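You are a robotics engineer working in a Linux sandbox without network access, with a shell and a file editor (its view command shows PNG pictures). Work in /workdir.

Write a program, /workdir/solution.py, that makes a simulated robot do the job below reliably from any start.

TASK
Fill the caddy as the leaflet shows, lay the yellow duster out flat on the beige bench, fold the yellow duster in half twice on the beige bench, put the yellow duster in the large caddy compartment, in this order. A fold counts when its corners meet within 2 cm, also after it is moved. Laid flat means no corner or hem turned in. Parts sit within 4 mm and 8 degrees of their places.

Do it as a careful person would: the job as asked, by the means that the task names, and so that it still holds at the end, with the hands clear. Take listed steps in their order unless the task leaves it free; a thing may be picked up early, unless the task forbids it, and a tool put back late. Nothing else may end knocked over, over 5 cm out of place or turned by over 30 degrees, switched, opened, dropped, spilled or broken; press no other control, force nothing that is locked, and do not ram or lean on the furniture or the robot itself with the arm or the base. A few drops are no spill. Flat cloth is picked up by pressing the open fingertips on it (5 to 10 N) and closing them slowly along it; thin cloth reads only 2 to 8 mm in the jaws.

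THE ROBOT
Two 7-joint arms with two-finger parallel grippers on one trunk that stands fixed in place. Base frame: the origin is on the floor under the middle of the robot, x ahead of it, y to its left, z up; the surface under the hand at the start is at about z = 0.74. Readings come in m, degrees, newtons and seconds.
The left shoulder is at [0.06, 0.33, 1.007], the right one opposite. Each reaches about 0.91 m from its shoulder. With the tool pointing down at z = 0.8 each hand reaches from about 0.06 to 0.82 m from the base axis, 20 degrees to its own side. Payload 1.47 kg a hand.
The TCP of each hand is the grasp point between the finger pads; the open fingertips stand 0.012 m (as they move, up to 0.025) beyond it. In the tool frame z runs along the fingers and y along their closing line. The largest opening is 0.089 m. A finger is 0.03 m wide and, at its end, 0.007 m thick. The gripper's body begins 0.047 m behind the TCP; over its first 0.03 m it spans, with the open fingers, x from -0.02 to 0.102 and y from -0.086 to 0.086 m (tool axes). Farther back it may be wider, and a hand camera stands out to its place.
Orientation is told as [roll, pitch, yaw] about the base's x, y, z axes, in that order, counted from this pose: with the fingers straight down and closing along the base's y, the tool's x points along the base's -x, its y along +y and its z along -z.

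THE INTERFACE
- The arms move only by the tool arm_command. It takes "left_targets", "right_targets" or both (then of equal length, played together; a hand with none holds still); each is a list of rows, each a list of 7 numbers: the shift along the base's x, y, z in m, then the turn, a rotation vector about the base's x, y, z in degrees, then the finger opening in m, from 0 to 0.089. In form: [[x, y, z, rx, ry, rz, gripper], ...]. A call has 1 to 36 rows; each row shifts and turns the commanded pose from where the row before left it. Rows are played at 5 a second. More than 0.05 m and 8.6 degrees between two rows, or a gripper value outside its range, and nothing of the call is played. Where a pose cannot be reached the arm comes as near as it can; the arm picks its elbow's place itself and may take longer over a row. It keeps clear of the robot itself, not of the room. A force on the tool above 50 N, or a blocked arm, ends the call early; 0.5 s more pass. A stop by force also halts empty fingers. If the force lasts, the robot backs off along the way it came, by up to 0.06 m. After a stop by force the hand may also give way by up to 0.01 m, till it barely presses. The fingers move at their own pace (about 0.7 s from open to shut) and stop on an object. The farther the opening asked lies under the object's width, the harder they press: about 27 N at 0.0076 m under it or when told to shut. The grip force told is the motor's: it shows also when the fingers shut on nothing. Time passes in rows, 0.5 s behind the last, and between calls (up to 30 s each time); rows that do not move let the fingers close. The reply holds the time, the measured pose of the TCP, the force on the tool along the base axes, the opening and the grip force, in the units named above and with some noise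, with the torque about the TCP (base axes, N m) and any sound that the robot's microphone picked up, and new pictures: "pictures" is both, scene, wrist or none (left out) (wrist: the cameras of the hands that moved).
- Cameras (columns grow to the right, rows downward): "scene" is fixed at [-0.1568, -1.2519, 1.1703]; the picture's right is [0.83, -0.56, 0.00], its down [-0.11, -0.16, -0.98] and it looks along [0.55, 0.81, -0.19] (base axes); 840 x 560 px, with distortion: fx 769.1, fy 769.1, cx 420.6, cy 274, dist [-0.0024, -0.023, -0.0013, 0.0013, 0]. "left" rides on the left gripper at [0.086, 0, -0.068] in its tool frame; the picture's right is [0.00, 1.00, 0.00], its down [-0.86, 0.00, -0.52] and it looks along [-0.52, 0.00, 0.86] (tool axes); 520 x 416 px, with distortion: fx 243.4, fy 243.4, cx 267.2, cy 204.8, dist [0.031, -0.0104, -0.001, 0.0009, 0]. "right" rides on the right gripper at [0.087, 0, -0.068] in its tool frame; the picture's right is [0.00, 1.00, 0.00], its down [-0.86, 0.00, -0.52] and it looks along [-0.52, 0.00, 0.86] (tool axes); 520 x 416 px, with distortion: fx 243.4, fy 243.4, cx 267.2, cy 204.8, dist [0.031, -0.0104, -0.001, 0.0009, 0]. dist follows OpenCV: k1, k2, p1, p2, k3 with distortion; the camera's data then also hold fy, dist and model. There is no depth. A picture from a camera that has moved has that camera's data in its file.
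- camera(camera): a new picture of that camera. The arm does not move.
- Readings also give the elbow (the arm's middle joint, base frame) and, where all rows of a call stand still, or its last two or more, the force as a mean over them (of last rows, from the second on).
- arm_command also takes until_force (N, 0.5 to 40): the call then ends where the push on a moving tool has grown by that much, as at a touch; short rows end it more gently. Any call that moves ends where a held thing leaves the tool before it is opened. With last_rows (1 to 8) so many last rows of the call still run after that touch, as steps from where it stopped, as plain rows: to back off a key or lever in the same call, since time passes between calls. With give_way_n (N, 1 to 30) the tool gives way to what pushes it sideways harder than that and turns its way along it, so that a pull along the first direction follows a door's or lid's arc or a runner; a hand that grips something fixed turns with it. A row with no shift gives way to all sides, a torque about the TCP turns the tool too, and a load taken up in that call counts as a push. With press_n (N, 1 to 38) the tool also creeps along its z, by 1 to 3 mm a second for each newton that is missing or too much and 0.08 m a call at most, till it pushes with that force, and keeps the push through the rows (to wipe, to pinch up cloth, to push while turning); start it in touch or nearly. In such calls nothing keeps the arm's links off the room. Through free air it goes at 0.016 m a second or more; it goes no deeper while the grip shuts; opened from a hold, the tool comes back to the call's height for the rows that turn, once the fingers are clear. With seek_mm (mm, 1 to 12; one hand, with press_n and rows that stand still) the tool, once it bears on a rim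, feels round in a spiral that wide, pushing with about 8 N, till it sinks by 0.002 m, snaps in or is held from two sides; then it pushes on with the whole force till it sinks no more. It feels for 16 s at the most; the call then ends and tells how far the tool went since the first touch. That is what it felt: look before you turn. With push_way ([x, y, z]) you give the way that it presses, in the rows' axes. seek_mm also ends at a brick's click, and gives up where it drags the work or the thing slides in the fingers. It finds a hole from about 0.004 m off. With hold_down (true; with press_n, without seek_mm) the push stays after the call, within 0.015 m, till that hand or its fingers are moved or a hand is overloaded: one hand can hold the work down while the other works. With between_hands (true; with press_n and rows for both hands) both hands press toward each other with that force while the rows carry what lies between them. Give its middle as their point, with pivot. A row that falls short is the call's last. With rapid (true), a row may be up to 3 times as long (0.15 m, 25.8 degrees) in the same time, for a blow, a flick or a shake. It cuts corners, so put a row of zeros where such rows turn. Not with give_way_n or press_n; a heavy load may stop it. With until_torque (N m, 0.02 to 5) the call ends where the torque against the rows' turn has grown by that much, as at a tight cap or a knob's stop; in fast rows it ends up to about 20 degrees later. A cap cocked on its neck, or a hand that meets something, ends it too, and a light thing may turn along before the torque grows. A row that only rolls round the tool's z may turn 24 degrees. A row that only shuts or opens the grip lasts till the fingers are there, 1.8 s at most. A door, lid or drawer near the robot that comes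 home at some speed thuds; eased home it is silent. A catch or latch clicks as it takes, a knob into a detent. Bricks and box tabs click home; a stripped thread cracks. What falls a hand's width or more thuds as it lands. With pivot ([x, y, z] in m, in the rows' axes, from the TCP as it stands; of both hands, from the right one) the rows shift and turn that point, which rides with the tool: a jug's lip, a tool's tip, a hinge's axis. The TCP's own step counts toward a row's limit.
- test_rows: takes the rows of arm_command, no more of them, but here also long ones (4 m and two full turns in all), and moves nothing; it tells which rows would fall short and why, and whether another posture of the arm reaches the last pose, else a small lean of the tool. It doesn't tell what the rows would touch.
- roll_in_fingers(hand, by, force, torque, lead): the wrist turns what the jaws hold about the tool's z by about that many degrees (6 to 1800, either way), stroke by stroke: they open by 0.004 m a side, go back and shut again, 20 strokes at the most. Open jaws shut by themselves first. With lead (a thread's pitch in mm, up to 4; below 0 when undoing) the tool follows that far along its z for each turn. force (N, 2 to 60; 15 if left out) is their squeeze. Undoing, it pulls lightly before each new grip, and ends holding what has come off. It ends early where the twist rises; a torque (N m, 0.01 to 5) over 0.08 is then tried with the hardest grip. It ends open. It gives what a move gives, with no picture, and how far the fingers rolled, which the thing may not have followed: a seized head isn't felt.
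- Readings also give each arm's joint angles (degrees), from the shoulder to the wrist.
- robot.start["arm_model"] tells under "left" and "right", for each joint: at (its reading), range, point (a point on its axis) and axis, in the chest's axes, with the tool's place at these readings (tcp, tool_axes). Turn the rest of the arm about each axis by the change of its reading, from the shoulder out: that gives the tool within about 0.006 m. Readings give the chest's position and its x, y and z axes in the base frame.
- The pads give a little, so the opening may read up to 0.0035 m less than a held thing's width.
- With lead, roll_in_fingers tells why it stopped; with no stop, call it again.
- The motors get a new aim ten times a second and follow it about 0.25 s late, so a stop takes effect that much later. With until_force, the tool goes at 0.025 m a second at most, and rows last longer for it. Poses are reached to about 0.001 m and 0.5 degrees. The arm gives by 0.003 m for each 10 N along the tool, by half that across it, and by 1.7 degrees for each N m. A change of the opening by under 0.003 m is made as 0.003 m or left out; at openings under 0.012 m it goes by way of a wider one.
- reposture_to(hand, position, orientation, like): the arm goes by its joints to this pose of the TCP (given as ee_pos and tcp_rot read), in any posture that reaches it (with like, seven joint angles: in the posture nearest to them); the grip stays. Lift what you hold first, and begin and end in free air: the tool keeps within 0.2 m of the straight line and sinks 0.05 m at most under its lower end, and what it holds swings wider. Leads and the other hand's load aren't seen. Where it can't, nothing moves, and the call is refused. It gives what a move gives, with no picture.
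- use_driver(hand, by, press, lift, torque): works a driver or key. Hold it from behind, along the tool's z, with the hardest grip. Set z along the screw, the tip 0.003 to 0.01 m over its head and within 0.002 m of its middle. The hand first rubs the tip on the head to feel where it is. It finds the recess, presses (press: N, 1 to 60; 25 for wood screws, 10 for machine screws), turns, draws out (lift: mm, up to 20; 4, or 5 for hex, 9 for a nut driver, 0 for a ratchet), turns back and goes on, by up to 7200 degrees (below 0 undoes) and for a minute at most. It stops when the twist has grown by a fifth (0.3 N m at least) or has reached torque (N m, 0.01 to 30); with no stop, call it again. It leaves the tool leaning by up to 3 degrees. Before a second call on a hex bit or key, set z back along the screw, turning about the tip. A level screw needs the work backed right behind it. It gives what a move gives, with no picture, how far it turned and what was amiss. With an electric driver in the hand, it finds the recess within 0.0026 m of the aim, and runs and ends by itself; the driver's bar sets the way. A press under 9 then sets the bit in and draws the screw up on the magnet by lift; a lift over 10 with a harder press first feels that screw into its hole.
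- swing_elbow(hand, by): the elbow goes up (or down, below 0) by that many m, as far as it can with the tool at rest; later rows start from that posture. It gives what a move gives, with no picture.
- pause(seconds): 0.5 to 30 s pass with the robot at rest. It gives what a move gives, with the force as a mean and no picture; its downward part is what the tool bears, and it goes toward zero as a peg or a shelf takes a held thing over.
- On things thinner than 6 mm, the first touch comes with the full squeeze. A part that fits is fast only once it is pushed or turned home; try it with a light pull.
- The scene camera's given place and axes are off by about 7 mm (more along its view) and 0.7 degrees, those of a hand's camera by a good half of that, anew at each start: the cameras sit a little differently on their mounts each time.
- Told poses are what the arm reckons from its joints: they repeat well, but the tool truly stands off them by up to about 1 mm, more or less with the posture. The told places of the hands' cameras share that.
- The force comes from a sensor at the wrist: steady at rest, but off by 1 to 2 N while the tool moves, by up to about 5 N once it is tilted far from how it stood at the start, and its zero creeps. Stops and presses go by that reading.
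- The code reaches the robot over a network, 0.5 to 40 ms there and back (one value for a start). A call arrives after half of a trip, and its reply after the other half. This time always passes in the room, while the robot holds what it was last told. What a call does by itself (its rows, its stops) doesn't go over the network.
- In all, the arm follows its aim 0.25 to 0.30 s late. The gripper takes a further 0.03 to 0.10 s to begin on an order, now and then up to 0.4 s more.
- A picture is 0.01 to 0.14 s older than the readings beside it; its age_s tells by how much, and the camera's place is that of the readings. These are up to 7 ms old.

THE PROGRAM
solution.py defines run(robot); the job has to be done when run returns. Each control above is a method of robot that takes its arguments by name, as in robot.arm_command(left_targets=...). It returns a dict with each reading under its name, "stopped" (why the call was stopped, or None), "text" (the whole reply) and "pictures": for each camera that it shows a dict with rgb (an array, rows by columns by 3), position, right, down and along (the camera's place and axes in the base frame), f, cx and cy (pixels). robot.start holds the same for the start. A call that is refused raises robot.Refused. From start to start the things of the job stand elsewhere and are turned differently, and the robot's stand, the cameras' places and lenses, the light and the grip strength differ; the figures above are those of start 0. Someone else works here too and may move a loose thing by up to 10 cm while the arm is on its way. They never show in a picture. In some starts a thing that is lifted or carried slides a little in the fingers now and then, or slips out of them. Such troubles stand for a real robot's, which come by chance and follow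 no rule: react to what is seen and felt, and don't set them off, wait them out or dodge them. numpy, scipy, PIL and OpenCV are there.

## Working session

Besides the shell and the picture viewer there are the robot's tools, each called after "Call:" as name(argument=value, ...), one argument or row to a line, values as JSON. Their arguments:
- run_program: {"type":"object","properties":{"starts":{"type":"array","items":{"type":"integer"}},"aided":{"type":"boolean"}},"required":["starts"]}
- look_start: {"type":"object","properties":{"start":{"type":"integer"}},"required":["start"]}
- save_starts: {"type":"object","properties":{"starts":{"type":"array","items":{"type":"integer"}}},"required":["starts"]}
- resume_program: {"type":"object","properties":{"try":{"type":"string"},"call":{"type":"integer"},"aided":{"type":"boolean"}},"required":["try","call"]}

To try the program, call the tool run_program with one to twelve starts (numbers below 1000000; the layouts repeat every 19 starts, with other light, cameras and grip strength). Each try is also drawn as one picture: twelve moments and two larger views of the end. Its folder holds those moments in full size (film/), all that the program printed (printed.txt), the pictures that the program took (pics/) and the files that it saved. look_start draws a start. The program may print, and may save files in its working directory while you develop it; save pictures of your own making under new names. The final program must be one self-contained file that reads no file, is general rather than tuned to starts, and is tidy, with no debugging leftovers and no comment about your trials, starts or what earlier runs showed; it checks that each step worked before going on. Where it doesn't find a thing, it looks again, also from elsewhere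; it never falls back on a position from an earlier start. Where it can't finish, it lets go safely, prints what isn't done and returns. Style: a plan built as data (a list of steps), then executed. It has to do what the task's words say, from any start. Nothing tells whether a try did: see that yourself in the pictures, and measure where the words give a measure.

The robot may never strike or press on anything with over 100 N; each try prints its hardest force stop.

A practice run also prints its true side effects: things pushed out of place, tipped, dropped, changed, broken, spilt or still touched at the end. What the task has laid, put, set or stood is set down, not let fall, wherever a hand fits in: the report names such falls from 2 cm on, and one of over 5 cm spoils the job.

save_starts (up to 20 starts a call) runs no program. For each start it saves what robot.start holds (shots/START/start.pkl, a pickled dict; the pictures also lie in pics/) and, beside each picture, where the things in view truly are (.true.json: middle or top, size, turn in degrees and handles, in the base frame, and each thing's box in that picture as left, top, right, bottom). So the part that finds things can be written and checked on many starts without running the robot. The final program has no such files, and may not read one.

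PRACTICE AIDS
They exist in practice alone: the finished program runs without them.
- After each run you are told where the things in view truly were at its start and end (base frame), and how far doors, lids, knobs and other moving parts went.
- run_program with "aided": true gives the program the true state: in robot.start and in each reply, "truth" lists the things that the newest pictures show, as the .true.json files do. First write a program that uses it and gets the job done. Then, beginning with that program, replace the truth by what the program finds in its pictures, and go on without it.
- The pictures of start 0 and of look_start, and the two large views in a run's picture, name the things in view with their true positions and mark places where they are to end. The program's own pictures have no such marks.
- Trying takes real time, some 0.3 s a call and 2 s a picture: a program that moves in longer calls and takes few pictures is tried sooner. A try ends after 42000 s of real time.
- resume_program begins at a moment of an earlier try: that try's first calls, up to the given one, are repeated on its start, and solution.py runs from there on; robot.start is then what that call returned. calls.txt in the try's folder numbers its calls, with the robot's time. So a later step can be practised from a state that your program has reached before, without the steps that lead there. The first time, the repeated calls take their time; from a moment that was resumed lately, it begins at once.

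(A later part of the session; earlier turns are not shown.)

View /workdir/viz/m.png

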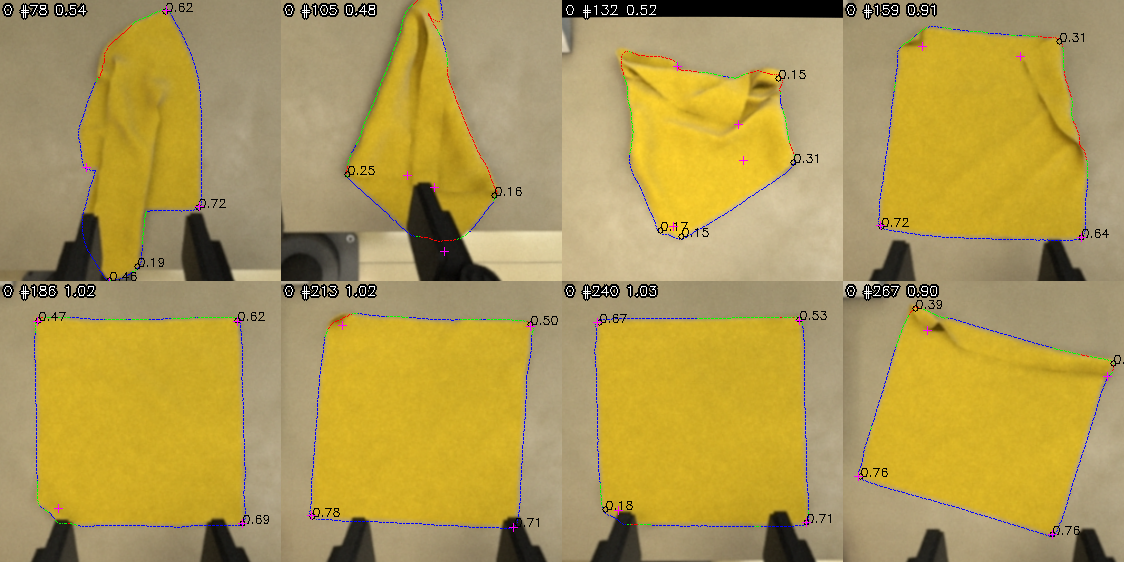

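```bash
cd /workdir && cat runs/047_start1/log.txt | tail -30; cat dev/wrap.py; cat dev/r.py; cat dev/f.py; cat tools/b.sh
```

```text
Traceback (most recent call last):
  File "solution.py", line 1678, in run
    try: _run(_Rec(robot))
         ~~~~^^^^^^^^^^^^^
  File "solution.py", line 1614, in run
    spot=F.work_spot(); peek(H,'start')
                        ~~~~^^^^^^^^^^^
  File "solution.py", line 1691, in peek
    H.robot.camera(camera=cam); t=TRUTH.get('yellow duster')
    ~~~~~~~~~~~~~~^^^^^^^^^^^^
  File "solution.py", line 1666, in call
    _pk.dump({'tag':tag,'cam':kw['camera'],'truth':r.get('truth'),'reading':{k:v for k,v in getattr(s,'last',{}).items() if k not in('pictures','text')},'pic':dict(p)},open(f'v_{s.n:04d}.pkl','wb'))
                                                                                            ^^^^^^^^^^^^^^^^^^^^^^^^^^
AttributeError: 'function' object has no attribute 'items'

PRINT CRASH AttributeError("'function' object has no attribute 'items'")

import pickle as _pk, time as _tm, sys as _sys, traceback as _tb
np.set_printoptions(precision=4,suppress=True,linewidth=200)
_log=open('log.txt','w')
def log(*a): _log.write(' '.join(str(x) for x in a)+'\n'); _log.flush()
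_print=print
def print(*a): _print(*a); log('PRINT',*a)
TRUTH={}
Pose.__repr__=lambda p:f"({p.x*1000:.1f},{p.y*1000:.1f},{wrap(p.yaw):.2f}"+(f",z{p.lift*1000:.0f})" if abs(p.lift)>1e-4 else ")")
def tpose(n): t=TRUTH.get(n); return Pose(*t['centre'][:2],t['yaw']+90) if t else Pose(0,0,0)
def terr(part,pose):
    """true pose seen from the given one"""
    ns={'long divider':['long divider'],'sponge':['pink sponge'],'cream cleaner':['cream cleaner bottle'],'glass spray':['glass spray bottle']}.get(part.name,['short divider0','short divider1'])
    return min((replace(pose,lift=0).sees(tpose(n)) for n in ns),key=lambda p:norm(p.centre))
def tnames(part): return {'long divider':['long divider'],'sponge':['pink sponge'],'cream cleaner':['cream cleaner bottle'],'glass spray':['glass spray bottle']}.get(part.name,['short divider0','short divider1'])
def tslide(part,held):
    ts=[TRUTH[n] for n in tnames(part) if n in TRUTH]
    if not ts: return ''
    t=max(ts,key=lambda t:t['centre'][2]); d=held.sees(Pose(*t['centre'][:2],t['yaw']+90))
    return f"{replace(d,lift=0)} dz{(t['centre'][2]+t['size'][2]/2-held.lift-part.shape.top)*1000:.0f} tilt{t.get('tilt')}"
class _Rec:
    def __init__(s,r): s._r=r; s.start={"arm_model":ARM,**r.start}; s.Refused=r.Refused; s.n=0; s.t0=_tm.time(); s.clock=0; s.note(r.start)
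    def note(s,r):
        k=0
        for t in r.get('truth') or []:
            n=t['name']
            if n=='short divider': n+=str(k); k+=1
            TRUTH[n]=t
    def __getattr__(s,name):
        f=getattr(s._r,name)
        def call(**kw):
            r=f(**kw); s.n+=1; s.note(r); s.clock=r.get('clock',s.clock)
            fr=_sys._getframe(1); names=[]
            while fr and len(names)<3:
                n=fr.f_code.co_name
                if n not in ('play','move','go','look','shift','<module>','<lambda>','run','_run','<listcomp>','<genexpr>') and fr.f_code.co_filename==call.__code__.co_filename: names.append(n)
                fr=fr.f_back
            tag='<'.join(names)
            if name=='camera':
                p=r['pictures'][kw['camera']]
                _pk.dump({'tag':tag,'cam':kw['camera'],'truth':r.get('truth'),'reading':{k:v for k,v in getattr(s,'last',{}).items() if k not in('pictures','text')},'pic':dict(p)},open(f'v_{s.n:04d}.pkl','wb'))
                log(f'  #{s.n} camera {kw["camera"]} {tag}')
            elif name=='test_rows': log(f'  #{s.n} test {tag}',[str(v)[:110] for k,v in r.items() if 'short' in k])
            else:
                s.last=r
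                hs=[h for h in HANDS if h+'_targets' in kw or kw.get('hand')==h] or HANDS
                ex=[l[:150] for l in r['text'].split('\n') if not l.startswith(('clock','left_','right_','chest')) and 'joints allow' not in l]
                log(f'  #{s.n} {s.clock:.0f}s/{_tm.time()-s.t0:.0f} {tag}',*[f"{h[0]}:{np.array(r[h+'_ee_pos'])} {np.array(r[h+'_tcp_rot'])} F{np.array(r[h+'_wrist_force'])} T{np.array(r[h+'_torque'])} w{r[h+'_grip_width']} j{np.round(r[h+'_joint angles']).astype(int).tolist()}".replace('  ',' ') for h in hs],*ex)
            return r
        return call
_run=run
def run(robot):
    try: _run(_Rec(robot))
    except Exception as e: log(_tb.format_exc()); print("CRASH",repr(e))
def tcloth():
    t=TRUTH.get('yellow duster')
    if not t: return ''
    C=np.array(t['own_corners']); g=[round(norm(C[i]-C[j])*1000) for i,j in ((0,1),(1,2),(2,3),(3,0),(0,2),(1,3))]
    return f"open {t['lies_open']} top {t['top_z']} gaps {g} at {np.round(C.mean(0)[:2],3)} z {[int(z*1000-741) for z in C[:,2]]}"
def tnear(p):
    t=TRUTH.get('yellow duster')
    if not t: return ''
    d=np.linalg.norm((np.array(t['own_corners'])-p)[:,:2],axis=1); return f"c{d.argmin()}:{d.min()*1000:.0f}"
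Pinch.__repr__=lambda p:f"({p.point[0]:.3f},{p.point[1]:.3f},{wrap(p.yaw):.0f})"
def peek(H,tag,cam='scene'):
    H.robot.camera(camera=cam); t=TRUTH.get('yellow duster')
    if t: C=np.array(t['own_corners']); log('PEEK',tag,tcloth().split(' at ')[0],np.round((C-vec(*C.mean(0)[:2],0.741))*1000).astype(int).tolist())
def run(robot):
    H,S,F=tscene(robot,Pose(0.52,0.41,0),Pose(0.3615,0.41,0)); F.unmoved=lambda h:True
    spot=F.work_spot(); peek(H,'start')
    for d,inw,op in ((0.045,0.016,0.04),(0.045,0.009,0.034),(0.045,0.016,0.04)):
        C=tsheet(); near=C[np.argsort(C[:,0])[:2]]; l,r=near[np.argsort(-near[:,1])]; u=level(l-r); n=-left_of(u)
        P={LEFT:Pinch(at(l-u*d+n*inw,BENCH),bearing(-u)),RIGHT:Pinch(at(r+u*d+n*inw,BENCH),bearing(u))}
        yaws={LEFT:-90,RIGHT:90}; apart=norm(P[LEFT].point-P[RIGHT].point)
        F.pinch(P,op); H.look(LEFT); H.look(RIGHT)
        H.move(F.aims(swing(P,F.spreading(spot,yaws,apart)[0][0]))); apart=F.stretch(); H.look(LEFT)
        lay,brush=F.spreading(spot,yaws,apart)
        for p in lay[-1].values(): p.point[2]+=0.007
        H.move(F.aims(lay),step=0.02); H.look(LEFT); H.look(RIGHT)
        H.grip(HANDS,0.03); H.move({h:[Aim(H.aim[h].place+vec(0.01,0,0.06))] for h in HANDS},step=0.012); H.look(LEFT); peek(H,'free')
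def tsheet():
    return np.array(TRUTH['yellow duster']['own_corners'])
def tscene(robot,caddy,rack):
    H=Hands(robot); S=Scene(H); F=Folder(H,S); S.caddy=caddy; S.rack=rack; H.wall=rack.y+0.28
    return H,S,F
#!/bin/bash
# b.sh [experiment file] : development build
cd /workdir; cat src/*.py $1 dev/arm.py dev/wrap.py > solution.py; python -m py_compile solution.py && rm -rf __pycache__
```

```bash
cd /workdir && wc -l src/*.py && cat src/00_head.py src/10_hands.py
```

```text
  155 src/00_head.py
  222 src/10_hands.py
   97 src/20_view.py
  193 src/30_things.py
   96 src/40_grips.py
  136 src/50_scene.py
  147 src/60_caddy.py
  157 src/70_sheet.py
  403 src/80_duster.py
 1606 total
"""Fill a cleaning caddy, then spread, fold and stow a duster, with two arms and their hand cameras."""
import copy
import math
from dataclasses import dataclass, replace
from itertools import permutations, product

import cv2
import numpy as np
from scipy import ndimage
from scipy.optimize import least_squares
from scipy.spatial import cKDTree
from scipy.spatial.transform import Rotation

LEFT, RIGHT = HANDS = ("left", "right")
SHOULDER = {LEFT: np.array([0.06, 0.33, 1.007]), RIGHT: np.array([0.06, -0.33, 1.007])}
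TOOL_DOWN = np.diag([-1.0, 1.0, -1.0])
CAMERA_IN_TOOL = np.array([0.086, 0.0, -0.068])
CAMERA_TILT = 31.0
OPEN = 0.089
UP = np.array([0.0, 0.0, 1.0])

BENCH = 0.74
CADDY_HALF = np.array([0.103, 0.153])
CADDY_FLOOR = BENCH + 0.003
CADDY_RIM = BENCH + 0.05
CLEAR = BENCH + 0.21


class Trouble(Exception):
    """A step could not be done."""


# ---------------------------------------------------------------- geometry

def vec(*values):
    return np.array(values, float)


def at(point, z):
    return vec(point[0], point[1], z)


def heading(degrees):
    return vec(math.cos(math.radians(degrees)), math.sin(math.radians(degrees)), 0.0)


def bearing(vector):
    return math.degrees(math.atan2(vector[1], vector[0]))


def level(vector):
    """The horizontal unit vector along the given one."""
    return at(vector, 0.0) / max(math.hypot(vector[0], vector[1]), 1e-9)


def left_of(vector):
    return vec(-vector[1], vector[0], 0.0)


def norm(vector):
    return float(np.linalg.norm(vector))


def wrap(degrees, period=360.0):
    return (degrees + period / 2) % period - period / 2


def turn(vector):
    return Rotation.from_rotvec(vector, degrees=True).as_matrix()


def tool(yaw, pitch=0.0, roll=0.0):
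    """The tool's axes; the camera is on the side opposite to the yaw's heading."""
    return Rotation.from_euler("xyz", [roll, pitch, yaw], degrees=True).as_matrix() @ TOOL_DOWN


def leaning(yaw, lean):
    return turn(at(lean, 0.0)) @ tool(yaw)


def yaw_and_lean(axes):
    back = -axes[:, 2]
    lean = level(np.cross(UP, back)) * math.degrees(math.atan2(math.hypot(back[0], back[1]), back[2]))
    return bearing(-(turn(-lean) @ axes)[:, 0]), lean


def tip_length(opening):
    """How far the fingertips stand beyond the TCP."""
    return math.sqrt(0.055 ** 2 - (opening / 2 - 0.009) ** 2) - 0.030


def box(xs, ys, zs):
    return np.array([(x, y, z) for x in xs for y in ys for z in zs], float)


def rings(*profile, count=24):
    """Points on circles about the z axis, each given by its radius and its height over the bench."""
    return np.array([heading(angle) * radius + UP * (BENCH + height)
                     for radius, height in profile for angle in np.arange(count) * 360 / count])


def gripper_blocks(opening):
    """Blocks in the tool's frame that hold the pads, fingers, knuckles and links, the body, wrist and camera."""
    pad, finger, knuckle = opening / 2 + vec(0.007, 0.012, 0.032)
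    link, tip = opening * 0.4 + 0.051, tip_length(opening)
    return np.array([[(-0.016, 0.016), (-pad, pad), (-0.02, tip)],
                     [(-0.016, 0.016), (-finger, finger), (-0.02, tip - 0.009)],
                     [(-0.016, 0.016), (-knuckle, knuckle), (-0.035, -0.01)],
                     [(-0.016, 0.016), (-link, link), (-0.1, -0.03)],
                     [(-0.03, 0.03), (-0.054, 0.054), (-0.1, -0.045)],
                     [(-0.053, 0.04), (-0.05, 0.05), (-0.2, -0.085)],
                     [(0.03, 0.108), (-0.013, 0.013), (-0.125, -0.058)]])


def finger_parts(opening):
    """The corners, in the tool's frame, of what the hand's camera sees of both fingers."""
    parts = []
    for (xs, (_, outer), zs), inner in zip(gripper_blocks(opening), vec(0.5, 0.5, 0.5, 0.25) * opening):
        parts += [box(xs, (side * inner, side * outer), zs) for side in (-1, 1)]
    return parts


def gripper_gaps(place, axes, opening, points):
    """Each point's distance from the gripper."""
    blocks, local = gripper_blocks(opening), ((points - place) @ axes)[:, None]
    beyond = np.maximum(blocks[:, :, 0] - local, local - blocks[:, :, 1])
    return (np.linalg.norm(np.maximum(beyond, 0), axis=2) + np.minimum(beyond.max(2), 0)).min(1)


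@dataclass
class Pose:
    """A place and a turn on the bench, or so much above it."""
    x: float
    y: float
    yaw: float
    lift: float = 0.0

    @property
    def centre(self):
        return vec(self.x, self.y, self.lift)

    def world(self, points):
        return np.asarray(points, float) @ turn(UP * self.yaw).T + self.centre

    def local(self, points):
        return (np.asarray(points, float) - self.centre) @ turn(UP * self.yaw)

    def then(self, inner):
        """The pose on the bench of something given in this one's frame."""
        return Pose(*self.world(inner.centre)[:2], self.yaw + inner.yaw, self.lift + inner.lift)

    def sees(self, other):
        """The other pose in this one's frame."""
        x, y, lift = self.local(other.centre)
        return Pose(x, y, wrap(other.yaw - self.yaw), lift)

# ---------------------------------------------------------------- moving

class Arm:
    """The joints of one arm, to choose postures with the elbow upright and to foresee reach."""

    def __init__(self, hand, model, chest):
        self.hand = hand
        self.side = 1 if hand == LEFT else -1
        self.rest = np.array(model["at"], float)
        self.points = np.array([*model["point"], model["tcp"]], float) + chest
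        self.spins = np.array(model["axis"], float)
        self.axes = np.array(model["tool_axes"], float).T

    def outward(self, place):
        return bearing(place - SHOULDER[self.hand])

    def forward(self, joints):
        """The joints' places and the TCP, the joints' axes, and the tool's axes."""
        points, spins, axes = self.points.copy(), self.spins.copy(), np.eye(3)
        for k, own in enumerate(turn(self.spins * (joints - self.rest)[:, None])):
            spins[k] = axes @ self.spins[k]
            axes = axes @ own
            points[k + 1] = points[k] + axes @ (self.points[k + 1] - self.points[k])
        return points, spins, axes @ self.axes

    def solve(self, place, axes):
        """Joint angles for the pose, well within the joints' ends, or None."""
        out = self.outward(place - 0.25 * axes[:, 2])
        wrist = (yaw_and_lean(axes)[0] - out) % 360 - 180
        joints, free = vec(-self.side * out, 10, 0, 105, 0, 65, self.side * wrist), [0, 1, 3, 4, 5, 6]
        for _ in range(25):
            points, spins, now = self.forward(joints)
            error = np.concatenate([place - points[7], 0.3 * Rotation.from_matrix(axes @ now.T).as_rotvec()])
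            if norm(error) < 1e-4:
                fine = joints[3] > 42 and joints[3] < 170 and joints[5] > 12 and abs(joints[6]) < 165
                return joints if fine and abs(joints[4]) < 90 else None
            slopes = np.hstack([np.cross(spins, points[7] - points[:7]), 0.3 * spins])[free].T
            change = np.degrees(np.linalg.solve(slopes.T @ slopes + 2e-5 * np.eye(6), slopes.T @ error))
            joints[free] += change * min(1.0, 25 / np.abs(change).max())
        return None

    def leftmost(self, joints):
        """How far the housings of the elbow and the wrist stand out along y."""
        points, spins, _ = self.forward(joints)
        return max(points[k, 1] + length * spins[k, 1] + radius * math.sqrt(max(1 - spins[k, 1] ** 2, 0))
                   for k, length, radius in ((3, 0.13, 0.045), (5, 0.088, 0.035)))


@dataclass
class Aim:
    """A waypoint of one hand; what is left out stays as it is."""
    place: np.ndarray = None
    axes: np.ndarray = None
    opening: float = None


class Hands:
    """Both arms: their latest readings, their moves and their cameras."""

    def __init__(self, robot):
        self.robot = robot
        self.reading = robot.start
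        self.arm = {hand: Arm(hand, robot.start["arm_model"][hand], robot.start["chest position"]) for hand in HANDS}
        self.aim = {hand: Aim(self.place(hand), self.axes(hand), OPEN) for hand in HANDS}
        self.mount = {hand: np.zeros(6) for hand in HANDS}
        self.wall = SHOULDER[LEFT][1] + 0.2

    def place(self, hand):
        return np.array(self.reading[hand + "_ee_pos"], float)

    def axes(self, hand):
        roll, pitch, yaw = self.reading[hand + "_tcp_rot"]
        return tool(yaw, pitch, roll)

    def force(self, hand):
        return np.array(self.reading.get(hand + "_mean force", self.reading[hand + "_wrist_force"]), float)

    def width(self, hand):
        return self.reading[hand + "_grip_width"]

    def squeeze(self, hand):
        return self.reading[hand + "_grip_force"]

    def joints(self, hand):
        return np.array(self.reading[hand + "_joint angles"], float)

    def plan(self, paths, step, spin):
        """Rows along the waypoints. The wrist turns the way that keeps the camera from facing its shoulder."""
        rows, state = {hand: [] for hand in paths}, {}
        for hand in paths:
            yaw, lean = yaw_and_lean(self.aim[hand].axes)
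            wound = self.arm[hand].outward(self.place(hand)) + 180 + self.arm[hand].side * self.joints(hand)[6]
            state[hand] = (self.aim[hand].place, wound + wrap(yaw - wound), lean, self.aim[hand].opening)
        for aims in zip(*paths.values()):
            before, count = dict(state), 1
            for hand, aim in zip(paths, aims):
                place, yaw, lean, opening = state[hand]
                place = place if aim.place is None else aim.place
                if aim.axes is not None:
                    (yaw, lean), out = yaw_and_lean(aim.axes), self.arm[hand].outward(place)
                    yaw = out + (yaw - out) % 360
                state[hand] = (place, yaw, lean, opening if aim.opening is None else aim.opening)
                angle = math.hypot(yaw - before[hand][1], norm(lean - before[hand][2]))
                count = max(count, math.ceil(max(norm(place - before[hand][0]) / step, angle / spin) - 1e-6))
            for hand in paths:
                (start, yaw0, lean0, _), (place, yaw, lean, opening) = before[hand], state[hand]
                stages = [leaning(yaw0 + (yaw - yaw0) * k, lean0 + (lean - lean0) * k)
                          for k in np.linspace(0, 1, count + 1)]
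                for last, following in zip(stages, stages[1:]):
                    twist = Rotation.from_matrix(following @ last.T).as_rotvec(degrees=True)
                    rows[hand].append([float(value) for value in (*(place - start) / count, *twist, opening)])
        return rows

    def note_aim(self, hand, place, axes, opening):
        """Keeps track of the commanded pose, from which rows count; the readings take out its drift."""
        shift, twist = self.place(hand) - place, Rotation.from_matrix(self.axes(hand) @ axes.T).as_rotvec(degrees=True)
        trust = 1.0 if norm(shift) > 0.002 or norm(twist) > 1.0 else 0.3
        self.aim[hand] = Aim(place + trust * shift, turn(trust * twist) @ axes, opening)

    def play(self, rows, **options):
        """Plays the rows; tells whether all of them were played."""
        for first in range(0, len(next(iter(rows.values()))), 36):
            parts = {hand: its_rows[first:first + 36] for hand, its_rows in rows.items()}
            self.reading = self.robot.arm_command(**{hand + "_targets": parts[hand] for hand in parts}, **options)
            for hand, part in parts.items():
                passed = [(self.aim[hand].place, self.aim[hand].axes)]
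                for row in np.repeat(part, 10, 0) / 10:
                    passed.append((passed[-1][0] + row[:3], turn(row[3:6]) @ passed[-1][1]))
                if self.reading["stopped"]:
                    passed.sort(key=lambda pose: -norm(pose[0] - self.place(hand)))
                self.note_aim(hand, *passed[-1], part[-1][6])
            if self.reading["stopped"] or "out of reach" in self.reading["text"]:
                return False
        return True

    def move(self, paths, step=0.04, spin=8.0, **options):
        return self.play(self.plan(paths, step, spin), **options)

    def go(self, hand, *aims, **options):
        return self.move({hand: aims}, **options)

    def shift(self, hand, offset, **options):
        return self.go(hand, Aim(self.aim[hand].place + offset), **options)

    def wait(self, hands, rows=2):
        return self.move({hand: [Aim()] * rows for hand in hands})

    def grip(self, hands, opening, rows=3):
        return self.move({hand: [Aim(opening=opening)] * rows for hand in hands})

    def wall_gap(self, hand, joints, opening):
        points, _, axes = self.arm[hand].forward(joints)
        corners = np.concatenate([box(*block) for block in gripper_blocks(opening)]) @ axes.T + points[7]
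        return self.wall - max(self.arm[hand].leftmost(joints), corners[:, 1].max())

    def posture(self, hand, place, axes, opening=OPEN):
        """Joint angles for the pose that keep the arm off the side wall, or None."""
        joints = self.arm[hand].solve(place, axes)
        return joints if joints is not None and self.wall_gap(hand, joints, opening) > 0 else None

    def route(self, hand, start, goal, opening):
        """The postures to pass between two; near the side wall the arm first swings away from it."""
        for swing in range(0, 50, 5):
            legs = [joints + vec(swing, 0, 0, 0, 0, 0, 0) for joints in (start, goal)]
            if all(self.wall_gap(hand, between, opening) > 0 for between in np.linspace(*legs, 14)[1:-1]):
                break
        return [start, *legs, goal] if swing else [start, goal]

    def travel(self, hand, place, axes):
        """A long way through free air, by the joints; tells whether nothing stopped it."""
        goal = self.arm[hand].solve(place, axes)
        if goal is None:
            raise Trouble(f"the {hand} hand cannot reach {np.round(place, 2)}")
        for joints in self.route(hand, self.joints(hand), goal, self.aim[hand].opening)[1:]:
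            points, _, its_axes = self.arm[hand].forward(joints)
            angles = Rotation.from_matrix(its_axes @ TOOL_DOWN).as_euler("xyz", degrees=True)
            try:
                self.reading = self.robot.reposture_to(hand=hand, position=points[7].tolist(),
                                                       orientation=angles.tolist(), like=joints.tolist())
                self.note_aim(hand, points[7], its_axes, self.aim[hand].opening)
            except self.robot.Refused:
                self.go(hand, Aim(points[7], its_axes))
            if self.reading["stopped"]:
                return False
        return True

    def rise(self, hand, z=CLEAR):
        """Goes up to the height; where the arm is too short for that, it draws in on the way."""
        place, path = self.aim[hand].place, []
        for height in np.arange(z, place[2] + 0.004, -0.03)[::-1]:
            for _ in range(3):
                if self.arm[hand].solve(at(place, height), self.axes(hand)) is None and norm(place[:2]) > 0.6:
                    place = place + 0.01 * level(SHOULDER[hand] - place)
            path.append(Aim(at(place, height)))
        return not path or self.go(hand, *path)

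    def park(self, hand):
        self.rise(hand)
        self.travel(hand, SHOULDER[hand] + vec(0.33, -0.2 * (hand == RIGHT), 0.05), tool(180.0))

    def look(self, hand):
        fingers = [part @ self.axes(hand).T + self.place(hand) for part in finger_parts(self.width(hand))]
        return View(self.robot.camera(camera=hand)["pictures"][hand], self.mount[hand], fingers)

    def look_from(self, hand, place, axes):
        """A picture taken at rest with the tool at that pose."""
        self.rise(hand)
        self.travel(hand, place, axes)
        self.wait([hand], 1)
        return self.look(hand)

    def look_at(self, hand, target, yaw, slant, distance):
        """A picture of the target along about that heading and that far from straight down; None if out of reach."""
        for change, less in product((0, 15, -15, 30, -30), (0, 8)):
            sight = heading(yaw + change) * math.sin(math.radians(slant - less)) - UP * math.cos(math.radians(slant - less))
            axes = tool(yaw + change, max(CAMERA_TILT - 8 - slant, 0))
            place = target - distance * sight - axes @ CAMERA_IN_TOOL
            place = place - sight * max(CLEAR - place[2], 0) / -sight[2]
            if self.posture(hand, place, axes) is not None:
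                return self.look_from(hand, place, axes)
        return None
```

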